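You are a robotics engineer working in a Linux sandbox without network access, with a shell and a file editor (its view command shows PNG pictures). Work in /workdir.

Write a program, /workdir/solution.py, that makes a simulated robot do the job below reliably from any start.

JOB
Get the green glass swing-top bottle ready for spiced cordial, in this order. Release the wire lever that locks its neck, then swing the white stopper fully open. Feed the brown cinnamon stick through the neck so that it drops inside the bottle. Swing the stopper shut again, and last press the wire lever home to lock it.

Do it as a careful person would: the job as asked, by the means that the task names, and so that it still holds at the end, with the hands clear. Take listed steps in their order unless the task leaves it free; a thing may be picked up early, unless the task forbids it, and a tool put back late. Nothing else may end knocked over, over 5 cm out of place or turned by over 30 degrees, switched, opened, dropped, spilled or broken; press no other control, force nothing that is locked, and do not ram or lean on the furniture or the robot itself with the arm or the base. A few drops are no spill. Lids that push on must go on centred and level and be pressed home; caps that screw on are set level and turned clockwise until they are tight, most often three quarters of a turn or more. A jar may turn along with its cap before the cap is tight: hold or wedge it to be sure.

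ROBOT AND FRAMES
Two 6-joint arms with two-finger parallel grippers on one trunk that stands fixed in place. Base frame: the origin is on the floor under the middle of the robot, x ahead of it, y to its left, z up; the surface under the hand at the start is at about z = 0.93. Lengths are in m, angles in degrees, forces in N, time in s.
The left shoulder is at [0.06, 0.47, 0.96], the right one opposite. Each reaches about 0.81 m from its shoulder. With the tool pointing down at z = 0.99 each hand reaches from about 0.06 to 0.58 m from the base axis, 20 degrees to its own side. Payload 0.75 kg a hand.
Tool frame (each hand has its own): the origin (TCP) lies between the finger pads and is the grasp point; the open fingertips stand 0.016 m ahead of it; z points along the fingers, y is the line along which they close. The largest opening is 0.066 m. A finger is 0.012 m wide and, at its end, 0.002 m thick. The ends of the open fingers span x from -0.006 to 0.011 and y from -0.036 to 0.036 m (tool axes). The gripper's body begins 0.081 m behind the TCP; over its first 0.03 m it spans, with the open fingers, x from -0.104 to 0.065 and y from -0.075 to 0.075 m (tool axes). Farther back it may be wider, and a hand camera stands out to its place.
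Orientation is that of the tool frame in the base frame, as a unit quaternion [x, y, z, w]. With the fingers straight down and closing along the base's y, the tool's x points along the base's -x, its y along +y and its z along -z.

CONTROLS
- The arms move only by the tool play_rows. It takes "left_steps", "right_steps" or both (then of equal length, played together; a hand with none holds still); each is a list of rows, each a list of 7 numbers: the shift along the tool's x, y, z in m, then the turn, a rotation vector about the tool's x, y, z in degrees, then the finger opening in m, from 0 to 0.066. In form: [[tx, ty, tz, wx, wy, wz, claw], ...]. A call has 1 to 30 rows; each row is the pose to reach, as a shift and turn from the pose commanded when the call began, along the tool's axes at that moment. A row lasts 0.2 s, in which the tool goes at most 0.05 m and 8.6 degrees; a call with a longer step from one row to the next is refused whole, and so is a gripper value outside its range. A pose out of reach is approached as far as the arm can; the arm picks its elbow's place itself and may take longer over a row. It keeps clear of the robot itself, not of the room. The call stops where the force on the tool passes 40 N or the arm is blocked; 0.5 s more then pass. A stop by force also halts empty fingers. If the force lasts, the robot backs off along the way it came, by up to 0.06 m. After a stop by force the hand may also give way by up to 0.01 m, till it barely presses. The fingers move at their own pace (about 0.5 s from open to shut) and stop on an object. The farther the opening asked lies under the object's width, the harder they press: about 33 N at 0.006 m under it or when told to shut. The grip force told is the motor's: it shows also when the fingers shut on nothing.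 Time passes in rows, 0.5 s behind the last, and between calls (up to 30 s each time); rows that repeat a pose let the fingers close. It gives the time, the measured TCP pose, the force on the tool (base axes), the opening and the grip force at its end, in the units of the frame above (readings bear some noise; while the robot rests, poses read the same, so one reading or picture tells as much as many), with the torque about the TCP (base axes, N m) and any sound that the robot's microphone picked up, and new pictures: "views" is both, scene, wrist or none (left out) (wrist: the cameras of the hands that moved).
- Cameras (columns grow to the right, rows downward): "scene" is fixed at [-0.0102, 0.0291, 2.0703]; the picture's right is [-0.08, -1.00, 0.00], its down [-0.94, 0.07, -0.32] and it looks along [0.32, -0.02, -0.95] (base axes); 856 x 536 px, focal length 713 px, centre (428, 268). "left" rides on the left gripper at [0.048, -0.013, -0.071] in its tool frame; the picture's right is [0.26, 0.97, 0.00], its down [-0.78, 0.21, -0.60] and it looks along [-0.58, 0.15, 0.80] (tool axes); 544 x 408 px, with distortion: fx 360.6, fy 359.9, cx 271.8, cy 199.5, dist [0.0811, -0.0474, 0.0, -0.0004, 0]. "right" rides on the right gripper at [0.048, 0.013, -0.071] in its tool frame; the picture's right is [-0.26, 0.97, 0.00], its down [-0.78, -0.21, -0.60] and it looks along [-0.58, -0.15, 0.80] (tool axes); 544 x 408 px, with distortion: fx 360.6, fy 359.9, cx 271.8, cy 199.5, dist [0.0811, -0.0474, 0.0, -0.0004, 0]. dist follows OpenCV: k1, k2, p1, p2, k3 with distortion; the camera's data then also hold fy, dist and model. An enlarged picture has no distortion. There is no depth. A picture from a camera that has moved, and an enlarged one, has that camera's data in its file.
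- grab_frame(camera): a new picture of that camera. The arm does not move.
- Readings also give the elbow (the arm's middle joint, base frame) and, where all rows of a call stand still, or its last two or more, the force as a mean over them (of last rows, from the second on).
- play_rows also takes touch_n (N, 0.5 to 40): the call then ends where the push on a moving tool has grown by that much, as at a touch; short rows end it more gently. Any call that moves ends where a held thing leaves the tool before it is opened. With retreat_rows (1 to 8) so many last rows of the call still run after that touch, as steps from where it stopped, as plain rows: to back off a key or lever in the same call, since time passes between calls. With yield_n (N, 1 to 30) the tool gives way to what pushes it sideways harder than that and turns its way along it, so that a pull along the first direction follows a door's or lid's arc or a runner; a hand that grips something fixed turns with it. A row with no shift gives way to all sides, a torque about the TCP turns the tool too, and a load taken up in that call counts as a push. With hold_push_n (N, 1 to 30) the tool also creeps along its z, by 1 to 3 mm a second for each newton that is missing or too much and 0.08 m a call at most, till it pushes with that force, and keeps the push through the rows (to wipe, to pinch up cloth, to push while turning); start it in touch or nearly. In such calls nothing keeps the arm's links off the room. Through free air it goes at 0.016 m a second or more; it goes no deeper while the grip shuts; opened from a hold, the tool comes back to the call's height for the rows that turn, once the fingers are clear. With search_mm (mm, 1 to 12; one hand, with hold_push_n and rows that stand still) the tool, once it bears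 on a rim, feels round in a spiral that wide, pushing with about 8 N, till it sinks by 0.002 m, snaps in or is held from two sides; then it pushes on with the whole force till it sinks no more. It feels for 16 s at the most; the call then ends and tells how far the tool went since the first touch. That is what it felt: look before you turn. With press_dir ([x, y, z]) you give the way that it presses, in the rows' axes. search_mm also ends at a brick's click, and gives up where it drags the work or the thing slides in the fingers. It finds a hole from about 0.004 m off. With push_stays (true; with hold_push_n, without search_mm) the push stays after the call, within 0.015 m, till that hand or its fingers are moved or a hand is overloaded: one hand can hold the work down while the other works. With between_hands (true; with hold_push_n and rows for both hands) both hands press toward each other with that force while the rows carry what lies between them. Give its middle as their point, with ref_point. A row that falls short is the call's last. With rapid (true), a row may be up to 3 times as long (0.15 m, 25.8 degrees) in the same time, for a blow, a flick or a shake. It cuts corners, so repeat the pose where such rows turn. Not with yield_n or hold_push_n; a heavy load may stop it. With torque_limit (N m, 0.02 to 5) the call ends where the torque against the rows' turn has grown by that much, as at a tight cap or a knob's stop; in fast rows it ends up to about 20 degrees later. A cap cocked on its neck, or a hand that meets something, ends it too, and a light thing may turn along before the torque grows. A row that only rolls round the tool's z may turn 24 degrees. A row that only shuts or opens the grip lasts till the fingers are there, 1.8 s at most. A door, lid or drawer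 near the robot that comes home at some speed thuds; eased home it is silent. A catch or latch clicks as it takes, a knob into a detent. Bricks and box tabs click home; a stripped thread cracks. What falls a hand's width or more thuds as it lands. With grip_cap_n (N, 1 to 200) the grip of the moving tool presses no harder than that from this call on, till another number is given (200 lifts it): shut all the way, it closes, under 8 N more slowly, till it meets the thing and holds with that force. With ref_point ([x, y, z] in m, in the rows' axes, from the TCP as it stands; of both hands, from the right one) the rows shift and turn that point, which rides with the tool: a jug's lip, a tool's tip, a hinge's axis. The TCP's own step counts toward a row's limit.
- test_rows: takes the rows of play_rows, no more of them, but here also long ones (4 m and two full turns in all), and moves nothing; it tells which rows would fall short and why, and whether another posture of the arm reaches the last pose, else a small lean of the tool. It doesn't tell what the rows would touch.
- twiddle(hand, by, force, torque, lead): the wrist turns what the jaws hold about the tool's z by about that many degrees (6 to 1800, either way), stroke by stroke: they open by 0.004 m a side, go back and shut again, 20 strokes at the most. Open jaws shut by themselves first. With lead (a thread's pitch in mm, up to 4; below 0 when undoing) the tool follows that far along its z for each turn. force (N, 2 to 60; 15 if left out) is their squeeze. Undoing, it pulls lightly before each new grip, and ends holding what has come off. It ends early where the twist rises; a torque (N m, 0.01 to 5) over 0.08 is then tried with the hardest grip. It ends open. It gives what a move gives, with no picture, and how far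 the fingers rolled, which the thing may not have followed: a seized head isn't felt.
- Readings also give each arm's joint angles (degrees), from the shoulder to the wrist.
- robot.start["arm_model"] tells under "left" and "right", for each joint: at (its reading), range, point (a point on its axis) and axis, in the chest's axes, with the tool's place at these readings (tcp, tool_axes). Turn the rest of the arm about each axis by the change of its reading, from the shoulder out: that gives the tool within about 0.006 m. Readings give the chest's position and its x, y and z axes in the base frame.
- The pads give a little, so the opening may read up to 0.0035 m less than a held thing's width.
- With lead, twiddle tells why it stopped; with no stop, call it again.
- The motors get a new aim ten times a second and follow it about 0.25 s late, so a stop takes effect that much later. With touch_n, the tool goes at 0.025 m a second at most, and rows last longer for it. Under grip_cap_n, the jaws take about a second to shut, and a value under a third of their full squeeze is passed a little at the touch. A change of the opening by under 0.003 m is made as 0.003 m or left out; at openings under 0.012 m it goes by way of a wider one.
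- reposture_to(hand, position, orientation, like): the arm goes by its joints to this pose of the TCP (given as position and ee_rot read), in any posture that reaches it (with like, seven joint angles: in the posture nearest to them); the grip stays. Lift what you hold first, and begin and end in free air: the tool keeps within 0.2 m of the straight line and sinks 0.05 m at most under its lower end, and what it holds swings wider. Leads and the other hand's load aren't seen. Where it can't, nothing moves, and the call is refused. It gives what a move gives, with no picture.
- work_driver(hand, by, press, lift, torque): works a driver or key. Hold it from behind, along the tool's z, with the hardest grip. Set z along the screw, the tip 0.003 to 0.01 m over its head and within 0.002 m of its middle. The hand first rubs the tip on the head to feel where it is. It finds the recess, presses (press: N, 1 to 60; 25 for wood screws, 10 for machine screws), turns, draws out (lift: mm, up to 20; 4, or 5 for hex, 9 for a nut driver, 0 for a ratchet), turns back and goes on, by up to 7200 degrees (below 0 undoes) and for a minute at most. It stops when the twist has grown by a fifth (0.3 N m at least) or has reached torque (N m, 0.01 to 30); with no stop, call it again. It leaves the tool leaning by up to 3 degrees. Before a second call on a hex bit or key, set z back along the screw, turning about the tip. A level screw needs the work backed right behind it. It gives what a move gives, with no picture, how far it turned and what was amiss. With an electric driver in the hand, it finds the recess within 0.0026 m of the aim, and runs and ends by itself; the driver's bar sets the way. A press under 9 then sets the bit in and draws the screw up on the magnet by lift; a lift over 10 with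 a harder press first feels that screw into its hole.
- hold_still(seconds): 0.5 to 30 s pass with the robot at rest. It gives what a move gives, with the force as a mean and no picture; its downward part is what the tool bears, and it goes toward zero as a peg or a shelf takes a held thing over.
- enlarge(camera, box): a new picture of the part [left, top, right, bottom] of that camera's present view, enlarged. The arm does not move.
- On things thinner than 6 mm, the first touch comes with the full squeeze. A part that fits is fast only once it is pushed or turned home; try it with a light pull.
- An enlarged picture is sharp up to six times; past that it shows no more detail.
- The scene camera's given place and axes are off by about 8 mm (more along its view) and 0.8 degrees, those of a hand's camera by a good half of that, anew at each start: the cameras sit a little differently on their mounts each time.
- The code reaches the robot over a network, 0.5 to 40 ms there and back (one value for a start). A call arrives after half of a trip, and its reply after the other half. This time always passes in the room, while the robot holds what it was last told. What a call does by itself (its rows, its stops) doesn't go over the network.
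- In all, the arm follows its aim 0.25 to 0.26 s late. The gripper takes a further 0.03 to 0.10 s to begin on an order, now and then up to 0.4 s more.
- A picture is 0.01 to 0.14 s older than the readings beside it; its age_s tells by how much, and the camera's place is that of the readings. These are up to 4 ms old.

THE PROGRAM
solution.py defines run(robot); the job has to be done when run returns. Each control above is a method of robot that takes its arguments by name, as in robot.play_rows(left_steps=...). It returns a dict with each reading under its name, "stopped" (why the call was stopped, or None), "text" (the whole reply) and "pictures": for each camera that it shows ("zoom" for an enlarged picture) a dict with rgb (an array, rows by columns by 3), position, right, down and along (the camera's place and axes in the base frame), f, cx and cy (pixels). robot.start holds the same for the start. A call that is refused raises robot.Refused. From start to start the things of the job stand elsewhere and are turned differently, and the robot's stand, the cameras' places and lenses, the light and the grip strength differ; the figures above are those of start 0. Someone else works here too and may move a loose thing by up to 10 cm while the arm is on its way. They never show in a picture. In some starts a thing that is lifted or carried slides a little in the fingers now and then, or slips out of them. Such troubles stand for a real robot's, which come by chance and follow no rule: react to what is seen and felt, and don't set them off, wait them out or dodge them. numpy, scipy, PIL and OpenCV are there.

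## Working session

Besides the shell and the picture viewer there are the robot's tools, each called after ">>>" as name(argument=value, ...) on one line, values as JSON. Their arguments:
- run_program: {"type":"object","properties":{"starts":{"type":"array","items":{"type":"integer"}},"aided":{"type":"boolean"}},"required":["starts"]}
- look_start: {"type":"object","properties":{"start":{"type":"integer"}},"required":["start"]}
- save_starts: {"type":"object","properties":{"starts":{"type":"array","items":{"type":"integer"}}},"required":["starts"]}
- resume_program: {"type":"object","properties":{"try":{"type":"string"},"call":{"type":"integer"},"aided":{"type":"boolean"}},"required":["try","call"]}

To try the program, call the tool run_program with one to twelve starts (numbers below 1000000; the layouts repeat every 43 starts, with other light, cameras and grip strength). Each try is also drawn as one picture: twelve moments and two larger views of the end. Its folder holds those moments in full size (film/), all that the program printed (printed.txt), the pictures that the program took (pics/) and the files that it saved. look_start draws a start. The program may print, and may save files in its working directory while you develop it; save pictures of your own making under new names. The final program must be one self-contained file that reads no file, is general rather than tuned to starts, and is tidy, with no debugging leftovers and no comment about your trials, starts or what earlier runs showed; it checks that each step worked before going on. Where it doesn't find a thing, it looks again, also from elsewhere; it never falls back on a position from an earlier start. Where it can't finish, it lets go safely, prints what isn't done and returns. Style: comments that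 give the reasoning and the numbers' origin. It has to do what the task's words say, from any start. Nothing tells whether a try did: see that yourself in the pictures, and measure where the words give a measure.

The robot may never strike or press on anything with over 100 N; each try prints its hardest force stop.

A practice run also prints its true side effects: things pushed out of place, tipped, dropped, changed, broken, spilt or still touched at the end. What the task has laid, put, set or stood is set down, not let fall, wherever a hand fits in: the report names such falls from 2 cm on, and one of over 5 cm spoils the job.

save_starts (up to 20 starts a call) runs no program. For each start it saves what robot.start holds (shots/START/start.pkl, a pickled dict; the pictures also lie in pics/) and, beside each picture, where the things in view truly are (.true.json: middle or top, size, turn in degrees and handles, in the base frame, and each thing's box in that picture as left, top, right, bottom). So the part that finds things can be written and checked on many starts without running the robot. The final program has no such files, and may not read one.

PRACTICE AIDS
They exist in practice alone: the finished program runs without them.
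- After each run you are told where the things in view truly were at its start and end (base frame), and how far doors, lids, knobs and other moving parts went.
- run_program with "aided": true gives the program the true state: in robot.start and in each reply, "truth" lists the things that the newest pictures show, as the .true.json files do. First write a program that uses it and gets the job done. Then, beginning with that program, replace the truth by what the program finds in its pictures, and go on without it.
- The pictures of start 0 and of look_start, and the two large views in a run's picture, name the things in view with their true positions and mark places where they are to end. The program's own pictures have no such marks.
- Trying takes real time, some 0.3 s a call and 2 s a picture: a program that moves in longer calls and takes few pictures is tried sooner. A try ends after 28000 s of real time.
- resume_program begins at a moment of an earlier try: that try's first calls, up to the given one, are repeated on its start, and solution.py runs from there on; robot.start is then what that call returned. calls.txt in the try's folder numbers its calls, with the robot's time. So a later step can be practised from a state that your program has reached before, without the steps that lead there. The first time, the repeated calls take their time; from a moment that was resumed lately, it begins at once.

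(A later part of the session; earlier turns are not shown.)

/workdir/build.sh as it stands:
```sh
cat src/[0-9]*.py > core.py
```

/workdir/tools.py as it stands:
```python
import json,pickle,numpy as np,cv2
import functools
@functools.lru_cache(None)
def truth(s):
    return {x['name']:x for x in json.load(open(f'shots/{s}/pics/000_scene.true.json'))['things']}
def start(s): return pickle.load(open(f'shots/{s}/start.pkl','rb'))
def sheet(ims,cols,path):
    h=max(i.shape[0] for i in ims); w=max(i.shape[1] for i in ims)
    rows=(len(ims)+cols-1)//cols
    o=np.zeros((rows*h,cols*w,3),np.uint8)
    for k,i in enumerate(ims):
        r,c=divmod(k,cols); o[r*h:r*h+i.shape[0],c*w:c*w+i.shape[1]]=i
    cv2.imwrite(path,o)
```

```bash
cd /workdir && sed -n 255,345p src/6_job.py; cat tmp/resume.txt
```

```text
            step_to(0.0, azimuth)
            if np.linalg.norm(hand.point(HOLD_POINT) + UP * HOLD_DEPTH - hand.bottle.origin) < 3 * MM:
                break
        self.holder, self.stood = hand, self.stood or (hand, hand.bottle)
        hand.set_gap(0.0, grip_cap_n=FULL_GRIP)
        if abs(hand.gap - HOLD_GAP) > 7 * MM:
            self.let_go()
            raise Trouble("the jaws did not shut on the bottle's shoulder")

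    def let_go(self):
        if self.holder:
            self.holder.set_gap(FULL_GAP)
            self.holder = None

    def carry(self, hand, grip, place, spin):
        """Take the held bottle just off the counter to place, turned by spin; or as far as it stays upright in the jaws.

        If it slides down, its base drags and it leans. One leg of the way leans it by 10 degrees; 18 would topple it."""
        start, self.lifted = hand.bottle.origin + UP * LIFT, copy.copy(hand)
        way = np.r_[(place - start)[:2], 0.0]
        leg, legs = 0, int(max(abs(spin) / 24, np.linalg.norm(way) / 0.024)) + 1
        # The shoulder joint sticks until the command leads it by some 2 degrees, so lifting takes a few goes.
        for _ in range(legs + 8):
            slid = hand.point(HOLD_POINT)[2] + HOLD_DEPTH - hand.bottle.origin[2]
            pose = hold_pose(hand, start + way * leg / legs + UP * slid, grip + spin * leg / legs)
            hand.move(pose, step=0.012 if leg else 0.005, swing=4)
            trailing = np.linalg.norm(self.sight_carried())
            if leg == legs or trailing > MOST_TRAIL or hand.gap < LEAST_HOLD_GAP:
                return
            if start[2] - hand.bottle.origin[2] < LIFT / 3:
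                leg += 1

    def set_down(self):
        hand = self.holder
        hand.land(LIFT + 0.04)
        # If it leans, the counter now holds its base while the hand goes over that.
        for _ in range(3):
            trail = self.sight_carried()
            if np.linalg.norm(trail) < MOST_TRAIL / 2:
                break
            p, R = hand.pose_at(hand.goal)
            hand.move((p + 0.8 * trail, R), step=0.005, free=False)
        hand.sag = self.lifted.sag
        hand.rest()
        hand.bottle = hand.bottle.moved(spin=onto(hand.bottle.axes[:, 2], UP), about=hand.bottle.base)
        self.lifted = None
        self.let_go()

    def stroke(self, hand, grip, place, spin):
        """Take the bottle at the heading grip, carry it, set it down however far that went, and see where it stands."""
        self.take_hold(hand, grip)
        attempt(self.robot, lambda: self.carry(hand, grip, place, spin))
        self.set_down()
        # Should it have slipped, a finger may have caught the lever.
        self.sight(hand, 0.03, "lever")

    def bring(self, hand, goal, turning_place, within=(0.018, 7)):
        """Stand the bottle as goal stands, within that distance and angle.

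        What one stroke cannot turn is turned at turning_place first."""
        for _ in range(10):
            origin, spin = hand.bottle.origin, wrap(goal.facing - hand.bottle.facing)
            if flat_distance(origin, goal.origin) < within[0] and abs(spin) < within[1]:
                return
            place, (here, there, midway) = goal.origin, (hold_range(hand, p) for p in (origin, goal.origin, turning_place))
            if here is None or there is None:
                raise Trouble("the bottle is out of reach")
            if not there[0] - here[1] - 4 < spin < there[1] - here[0] + 4:
                # Go the way round that suits two strokes better, and share the turn between them.
                least, most = midway[0] - here[1] + there[0] - midway[1], midway[1] - here[0] + there[1] - midway[0]
                spin = min(spin, spin - 360 * np.sign(spin), key=lambda s: abs(2 * s - least - most))
                spin = np.interp(spin, (least, most), (midway[0] - here[1], midway[1] - here[0]))
                place, there = turning_place, midway
            # Both ends of the stroke keep equally far, in proportion, from the ends of their ranges.
            span = (there[0] - here[1], there[1] - here[0] + 1e-6)
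            self.stroke(hand, np.interp(spin, span, here[::-1]), place, np.clip(spin, *span))
        raise Trouble("the bottle did not come to stand as wanted")

    def steady(self, anew=False):
        """Have the left hand hold the bottle, stood where the right one can work on it."""
        if self.holder and not anew:
            return
        left = self.left
        if self.stick is None:
            self.find_stick()
        stand = work_stand(left, self.right, self.stick, stand_places(self.edge))
        if self.come_near() is self.right:
            self.bring(self.right, stand, stand.origin)
            self.come_near(left)
        self.bring(left, stand.moved(-self.discord), stand.origin - self.discord)
        self.take_hold(left, left.bottle.facing + HOLD_SIDE)
026_start12 235
026_start13 231
026_start8 237
```

```bash
cd /workdir && cat src/4_arm.py
```

```text
# ---------------------------------------------------------------- arms

# Degrees by which each joint, shoulder to wrist, trails its command through friction and hangs
# below it through weight (measured by reversing each joint). SAG is only the first guess.
FRICTION = np.array([0.1, 0.75, 0.0, 0.33, 0.12, 0.15, 0.1])
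SAG = np.array([0.0, 0.5, 0.0, 0.1, 0.0, -0.2, 0.0])
# Upper arm and forearm span 0.606 m. Near that, joint friction reads as over 40 N and stops a call.
EASY_REACH, FULL_REACH = 0.56, 0.59
# With the bottle's weight on the arm, that happens from 0.545 m on.
LADEN_REACH = 0.53
WRIST_DOWN, WRIST_UP = 1, -1


def between(pose, other, step, swing):
    """Evenly spaced poses after pose up to other, at most step (m) and swing (degrees) apart."""
    (p0, R0), (p1, R1) = pose, other
    spin = Rotation.from_matrix(R0.T @ R1).as_rotvec(degrees=True)
    count = int(np.ceil(max(np.linalg.norm(p1 - p0) / step, np.linalg.norm(spin) / swing, 1e-6)))
    return [(p0 + (p1 - p0) * t, R0 @ turn(spin, t)) for t in np.arange(1, count + 1) / count]


class Arm:
    """One arm's kinematics, and moves that make up for its soft joints. A pose is (position, axes)."""

    def __init__(self, robot, name):
        self.robot, self.name = robot, name
        self.inward = 1 if name == "right" else -1
        model, chest = robot.start["arm_model"][name], np.array(robot.start["chest position"])
        self.at, self.limits = np.array(model["at"]), np.array(model["range"])
        self.pivots, self.spindles = chest + model["point"], np.array(model["axis"])
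        self.tcp = chest + model["tcp"]
        self.tcp_axes = Rotation.from_matrix(np.transpose(model["tool_axes"])).as_matrix()
        self.shoulder, elbow, wrist = self.pivots[[1, 3, 5]]
        self.upper, self.fore, self.tool_length = elbow - self.shoulder, wrist - elbow, np.linalg.norm(self.tcp - wrist)
        self.sag, self.way, self.sounds = SAG, np.zeros(7), []
        self.read(robot.start)
        self.home = self.goal = self.q
        self.aim, self.aim_gap = (self.p, self.R), FULL_GAP

    def read(self, reply):
        self.p = np.array(reply[self.name + "_position"])
        self.R = Rotation.from_quat(reply[self.name + "_ee_rot"]).as_matrix()
        self.gap = reply[self.name + "_finger_gap"]
        # The joints are told to 0.1 degrees only; the pose pins them down more finely.
        self.q = self.solve((self.p, self.R), np.array(reply[self.name + "_joint angles"]))
        self.sounds.append(str(reply.get("heard", "")))

    def stretch(self, pose):
        """From the shoulder to the wrist."""
        return pose[0] - pose[1][:, 2] * self.tool_length - self.shoulder

    def posture(self, pose, bend, reach=EASY_REACH):
        """Elbow-up joint angles for a pose with the wrist bent that way, or None if it is not well in reach."""
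        a, b, wrist = np.linalg.norm(self.upper), np.linalg.norm(self.fore), self.stretch(pose)
        d = np.linalg.norm(wrist)
        if not 0.15 < d < reach:
            return None
        upper = rise(wrist) + np.degrees(np.arccos((a * a + d * d - b * b) / (2 * a * d)))
        fore = rise(wrist) - np.degrees(np.arccos((b * b + d * d - a * a) / (2 * b * d)))
        hand = (turn(UP, heading(wrist)) @ turn([0, -1, 0], fore)).T @ pose[1] @ turn([0, -1, 0], 90)
        twist, roll = np.degrees([np.arctan2(bend * hand[1, 0], -bend * hand[2, 0]),
                                  np.arctan2(bend * hand[0, 1], bend * hand[0, 2])])
        upper_at, fore_at = (np.degrees(np.arctan2(v[2], v[0])) for v in (self.upper, self.fore))
        q = np.array([self.inward * heading(wrist), self.at[1] + upper_at - upper, 0.0,
                      self.at[3] + upper - fore - upper_at + fore_at, self.inward * twist,
                      bend * np.degrees(np.arccos(np.clip(hand[0, 0], -1, 1))), self.inward * roll])
        return q if self.allows(q, 8.0 if reach <= EASY_REACH else 1.0) else None

    def allows(self, q, margin):
        """Whether every joint keeps that far from its stops (the third one is fixed)."""
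        return bool(np.delete((q > self.limits[:, 0] + margin) & (q < self.limits[:, 1] - margin), 2).all())

    def chain(self, q):
        """The tool's pose at these joint angles, and its Jacobian (m and degrees, per degree)."""
        R, shift, pivots, spindles = np.eye(3), np.zeros(3), [], []
        for pivot, spindle, change in zip(self.pivots, self.spindles, q - self.at):
            pivots.append(R @ pivot + shift)
            spindles.append(R @ spindle)
            R = R @ turn(spindle, change)
            shift = pivots[-1] - R @ pivot
        p = R @ self.tcp + shift
        return (p, R @ self.tcp_axes), np.vstack([np.radians(np.cross(spindles, p - pivots)).T, np.transpose(spindles)])

    def pose_at(self, q):
        return self.chain(q)[0]

    def solve(self, pose, q):
        """The joint angles for a pose that lie next to q, by Newton steps (3 mm count as a degree)."""
        weight = np.repeat([300.0, 1.0], 3)
        for _ in range(12):
            (p, R), jacobian = self.chain(q)
            miss = np.r_[pose[0] - p, Rotation.from_matrix(pose[1] @ R.T).as_rotvec(degrees=True)]
            step = np.linalg.lstsq(jacobian * weight[:, None], miss * weight, rcond=1e-3)[0]
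            q = q + step * min(1.0, 20.0 / (np.abs(step).max() + 1e-9))
            if np.abs(step).max() < 0.01:
                break
        return q

    def reached(self, aim, reply):
        """Take in the reply to a move toward aim. On a stop, the robot drops its command to where the arm is."""
        self.read(reply)
        self.aim = aim
        if reply["stopped"]:
            self.aim, self.goal, self.sag, self.way = (self.p, self.R), self.q, SAG, np.zeros(7)
            raise Trouble(f"the {self.name} arm was stopped: {reply['stopped']}")

    def play(self, poses, gap, **options):
        """Command these poses, in rows and calls no longer than the robot takes."""
        poses = [pose for a, b in zip([self.aim] + poses, poses) for pose in between(a, b, 0.045, 8.0)]
        for first in range(0, len(poses), 30):
            (p0, R0), part = self.aim, poses[first:first + 30]
            rows = [[*R0.T @ (p - p0), *Rotation.from_matrix(R0.T @ R).as_rotvec(degrees=True), gap] for p, R in part]
            reply = self.robot.play_rows(**{self.name + "_steps": np.array(rows).tolist()}, **options)
            self.aim_gap = gap
            self.reached(part[-1], reply)

    def follow(self, waypoints, step=0.025, swing=5.0, gap=None, free=True):
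        """Go through these poses, each joint commanded ahead by its friction and above its sag.

        A free move starts where the arm is and learns the sag from where it ends. A move in
        contact goes on from the last goal, so that its push builds up, and learns nothing."""
        q = turning_point = self.q if free else self.goal
        way, commands = self.way, []
        for a, b in zip([self.pose_at(q)] + waypoints, waypoints):
            for pose in between(a, b, step, swing):
                q = self.solve(pose, q)
                if np.linalg.norm(self.stretch(pose)) > FULL_REACH + 0.01 or not self.allows(q, 0.5):
                    raise Trouble(f"the {self.name} arm cannot reach that far")
                moved = np.abs(q - turning_point) > 0.05
                way, turning_point = np.where(moved, np.sign(q - turning_point), way), np.where(moved, q, turning_point)
                commands.append(self.pose_at(q - self.sag + way * FRICTION))
        self.goal, self.way = q, way
        self.play(commands + commands[-1:], self.aim_gap if gap is None else gap)
        if free:
            self.sag = self.sag + 0.8 * np.clip(self.q - self.goal, -1, 1)

    def move(self, pose, **options):
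        self.follow([pose], **options)

    def settle(self, pose, within=1.2 * MM, **options):
        """Move, then correct until the readings are on the pose."""
        for _ in range(4):
            self.move(pose, **options)
            if np.linalg.norm(pose[0] - self.p) < within:
                break

    def shift(self, by, **options):
        self.move((self.p + by, self.pose_at(self.goal)[1]), **options)

    def lower(self, limit, slack=10 * MM):
        """Go down by that much at most; gives whether the tool stalled on something, which it then presses.

        Friction swamps the force reading, but the joints tell: under way they lag up to 6 mm by themselves
        and about 5 mm more for each 3 N. Before they get under way, they may lag by the slack."""
        (p, R), lag = self.pose_at(self.goal), slack
        for depth in np.r_[np.arange(10 * MM, limit, 5 * MM), limit]:
            before = self.p[2]
            self.move((p - UP * depth, R), step=4 * MM, free=False)
            if before - self.p[2] > 3.5 * MM:
                lag = 8 * MM
            elif before - self.p[2] < 2 * MM and self.p[2] - (p[2] - depth) > lag:
                return True
        return False

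    def land(self, limit):
        # After lifting, the shoulder's command has up to 2.5 degrees to go back before the joint follows.
        if not self.lower(limit, slack=22 * MM):
            raise Trouble("the counter was not felt")

    def rest(self):
        """Command the arm to where it is: under a command that leads, the joints would slowly creep."""
        self.goal, self.way = self.q, np.zeros(7)
        self.play([self.pose_at(self.q - self.sag)] * 2, self.aim_gap)

    def set_gap(self, gap, **options):
        self.play([self.aim] * 3, gap, **options)

    def glide(self, q, arch=0.0):
        """Go by the joints, 3.5 degrees a row at the arm and 7 at the wrist, higher by arch in the middle."""
        count = int(np.max(np.abs(q - self.q) / np.repeat([3.5, 7.0], [4, 3]))) + 1
        way = [(t, *self.pose_at(self.q + (q - self.q) * t)) for t in np.arange(1, count + 1) / count]
        self.follow([(p + UP * arch * np.sin(np.pi * t), R) for t, p, R in way], step=0.04, swing=8.0)

    def tucked(self, bend):
        """A posture drawn back over the counter's edge, clear of the wall cupboard and the things below it."""
        wrist = self.shoulder + level(20 * self.inward) * 0.25 + UP * 0.29
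        R = tool_axes(20 * self.inward, 90) if bend == WRIST_DOWN else tool_axes(60 * self.inward, 0)
        return self.posture((wrist + R[:, 2] * self.tool_length, R), bend)

    def tuck(self, bend):
        self.glide(self.tucked(np.sign(self.q[5])))
        if self.q[5] * bend < 0:
            self.turn_wrist_over(bend)

    def turn_wrist_over(self, bend):
        """Rows cannot take the wrist through straight, so the arm goes from tuck to tuck by its joints."""
        q = self.tucked(bend)
        p, R = self.pose_at(q - SAG)
        for _ in range(3):
            try:
                reply = self.robot.reposture_to(hand=self.name, position=p.tolist(), like=q.tolist(),
                                                orientation=Rotation.from_matrix(R).as_quat().tolist())
            except self.robot.Refused:
                # It may find no way from one posture and yet find one from the next.
                self.shift(UP * 0.02)
                continue
            self.goal, self.sag = q, SAG
            self.reached((p, R), reply)
            break
        if self.q[5] * bend < 0:
            raise Trouble(f"the {self.name} wrist did not turn over")

    def travel(self, pose, bend):
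        q = self.posture(pose, bend, FULL_REACH)
        if q is None:
            raise Trouble(f"the {self.name} arm cannot reach that far")
        self.tuck(bend)
        self.glide(q)
        self.settle(pose, 3 * MM)

    def go_home(self):
        if np.abs(self.q - self.home).max() > 5:
            self.tuck(WRIST_DOWN)
            self.glide(self.home)


class Hand(Arm):
    """An arm with its camera.

    The readings are off by some millimetres and degrees, differently for each arm and posture. So each
    hand keeps its own idea of where the bottle is, and of how its tool droops from the reading."""

    def __init__(self, robot, name):
        super().__init__(robot, name)
        self.droop, self.bottle = np.eye(3), None
        self.lens, self.mount = robot.start["pictures"][name], nominal_mount(self.inward)
        self.calibrated = False
        self.calibrate(self.lens)

    @property
    def axes(self):
        return self.droop @ self.R

    def point(self, on):
        return self.p + np.asarray(on) @ self.axes.T

    def pose_for(self, point, R, on=TIP):
        """The reading at which the tool's point `on` is at point, with the tool's true axes R."""
        return point - R @ on, self.droop.T @ R

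    def calibrate(self, pic):
        mount, share = fit_mount(pic, self.inward)
        if share > 0.7:
            self.mount, self.calibrated = mount, True

    def grab(self):
        return self.robot.grab_frame(camera=self.name)["pictures"][self.name]

    def view_of(self, pic):
        view = View(pic, self.point(self.mount[0]), self.axes @ self.mount[1])
        for side in (-1, 1):
            view.hide(self.point((FINGER_BODY + [0, self.gap / 2, 0]) * [1, side, 1]))
        return view

    def look(self, point, half):
        return self.view_of(enlarge(self.robot, self.name, self.view_of(self.lens), point, half))

    def tuck(self, bend):
        super().tuck(bend)
        if not self.calibrated and self.gap > FULL_GAP - MM:
            self.calibrate(self.grab())

    def turn_wrist_over(self, bend):
        super().turn_wrist_over(bend)
        self.droop = np.eye(3)
```

```bash
cd /workdir && : > tmp/resume.txt && sh build.sh && python -c "import core" && sed -n 1,60p dbg.py
```

```text
from core import *
import core
from tools import *
import pickle,os,glob,sys
np.set_printoptions(precision=4, suppress=True, linewidth=160)
def load(path):
    d=json.load(open(path+'.json')); d={k:(np.array(v) if isinstance(v,list) else v) for k,v in d.items()}; d['rgb']=cv2.imread(path+'.png')[:,:,::-1].copy(); return d
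def dots(im,uv,col=(0,255,0)):
    for p in np.reshape(uv,(-1,2)):
        if np.all(np.abs(p)<5000): cv2.circle(im,tuple(np.round(p).astype(int)),1,col,-1)
def things(t):
    if isinstance(t,dict): t=t.get('things',t)
    return {x['name']:x for x in t} if t else {}
def tr(t,short=0):
    T=things(t);o=''
    for k,n in (('apple bottle wire lever','lever'),('apple bottle stopper','stopper')):
        if k in T: o+=f" {n[0].upper()}{T[k]['now']:.0f}"
    for k in ('apple bottle','cinnamon stick')[:2-short]:
        if k in T: o+=f" {(np.array(T[k]['centre'])*1000).round().astype(int)} y{wrap(T[k]['yaw']-90):.0f} t{T[k]['tilt']}"
    return o
CNT=[0];TAPE=[None]
def save(im,name):
    CNT[0]+=1;cv2.imwrite(f'v{CNT[0]:02d}_{name}.png',im)
def scene(robot,c,half=0.06):
    v=View(enlarge(robot,'scene',View(robot.start['pictures']['scene']),c,half));save(cv2.resize(v.rgb[:,:,::-1],(544,340)),'scene');print('scene',tr(robot.last_truth));return v
def show(run,cols=4,first=0,last=None,scale=0.75,pick=None):
    f=sorted(glob.glob(f'runs/{run}*/v*.png'),key=lambda x:int(x.split('/v')[-1].split('_')[0]))
    f=[x for x in f if int(x.split('/v')[-1].split('_')[0]) in pick] if pick else f[first:last];ims=[]
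    for x in f:
        im=cv2.resize(cv2.imread(x),None,fx=scale,fy=scale,interpolation=cv2.INTER_AREA);cv2.putText(im,x.split('/')[-1][:-4],(4,16),0,0.55,(0,255,255),2);ims.append(im)
    sheet(ims,cols,'tmp/a.png')
def draw(view,b):
    im=view.rgb[:,:,::-1].copy()
    if b is not None:
      for (p,w,h),col in zip(b.outlines(view),((255,255,0),(0,255,255),(255,0,255),(255,0,0),(0,255,0))):
        dots(im,view.project(b.at(p)),col)
    return im
def bs(b):
    return f"{(b.origin*1000).round().astype(int)} tilt {np.degrees(b.axes[:2,2]).round(1)} psi {b.facing:.0f}"+(f" L{b.lever:.0f} S{b.stopper:.0f}" if b.hinges else '')+f" ={b.score:.2f}"
def tape(run):
    f=open(glob.glob(f'/workdir/runs/{run}*/tape.pkl')[0],'rb');items=[]
    try:
        while True: items.append(pickle.load(f))
    except EOFError: pass
    return items
class Tape:
    """records replies; when resumed, replays those of the run named in tmp/resume.txt"""
    def __init__(self,robot):
        self.r=robot;self.Refused=robot.Refused;self.queue=[];self.n=0;self.last_truth=None
        self.start=robot.start;TAPE[0]=self
        self.f=open('tape.pkl','wb')
        if robot.start['time']>0:
            opts=[(l.split(),tape(l.split()[0]+'/../'+l.split()[0])) for l in open('/workdir/tmp/resume.txt') if l.strip()]
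            (name,call),items=min(opts,key=lambda o:abs(o[1][int(o[0][1])][1]['time']-robot.start['time']))
            self.start=items[0];self.queue=items[1:int(call)+1]
            self.out=sys.stdout;sys.stdout=open(os.devnull,'w')
        pickle.dump(self.start,self.f);self.f.flush();self.last_truth=self.start.get('truth')
    def __getattr__(self,name):
        def call(**kw):
            if self.queue:
```

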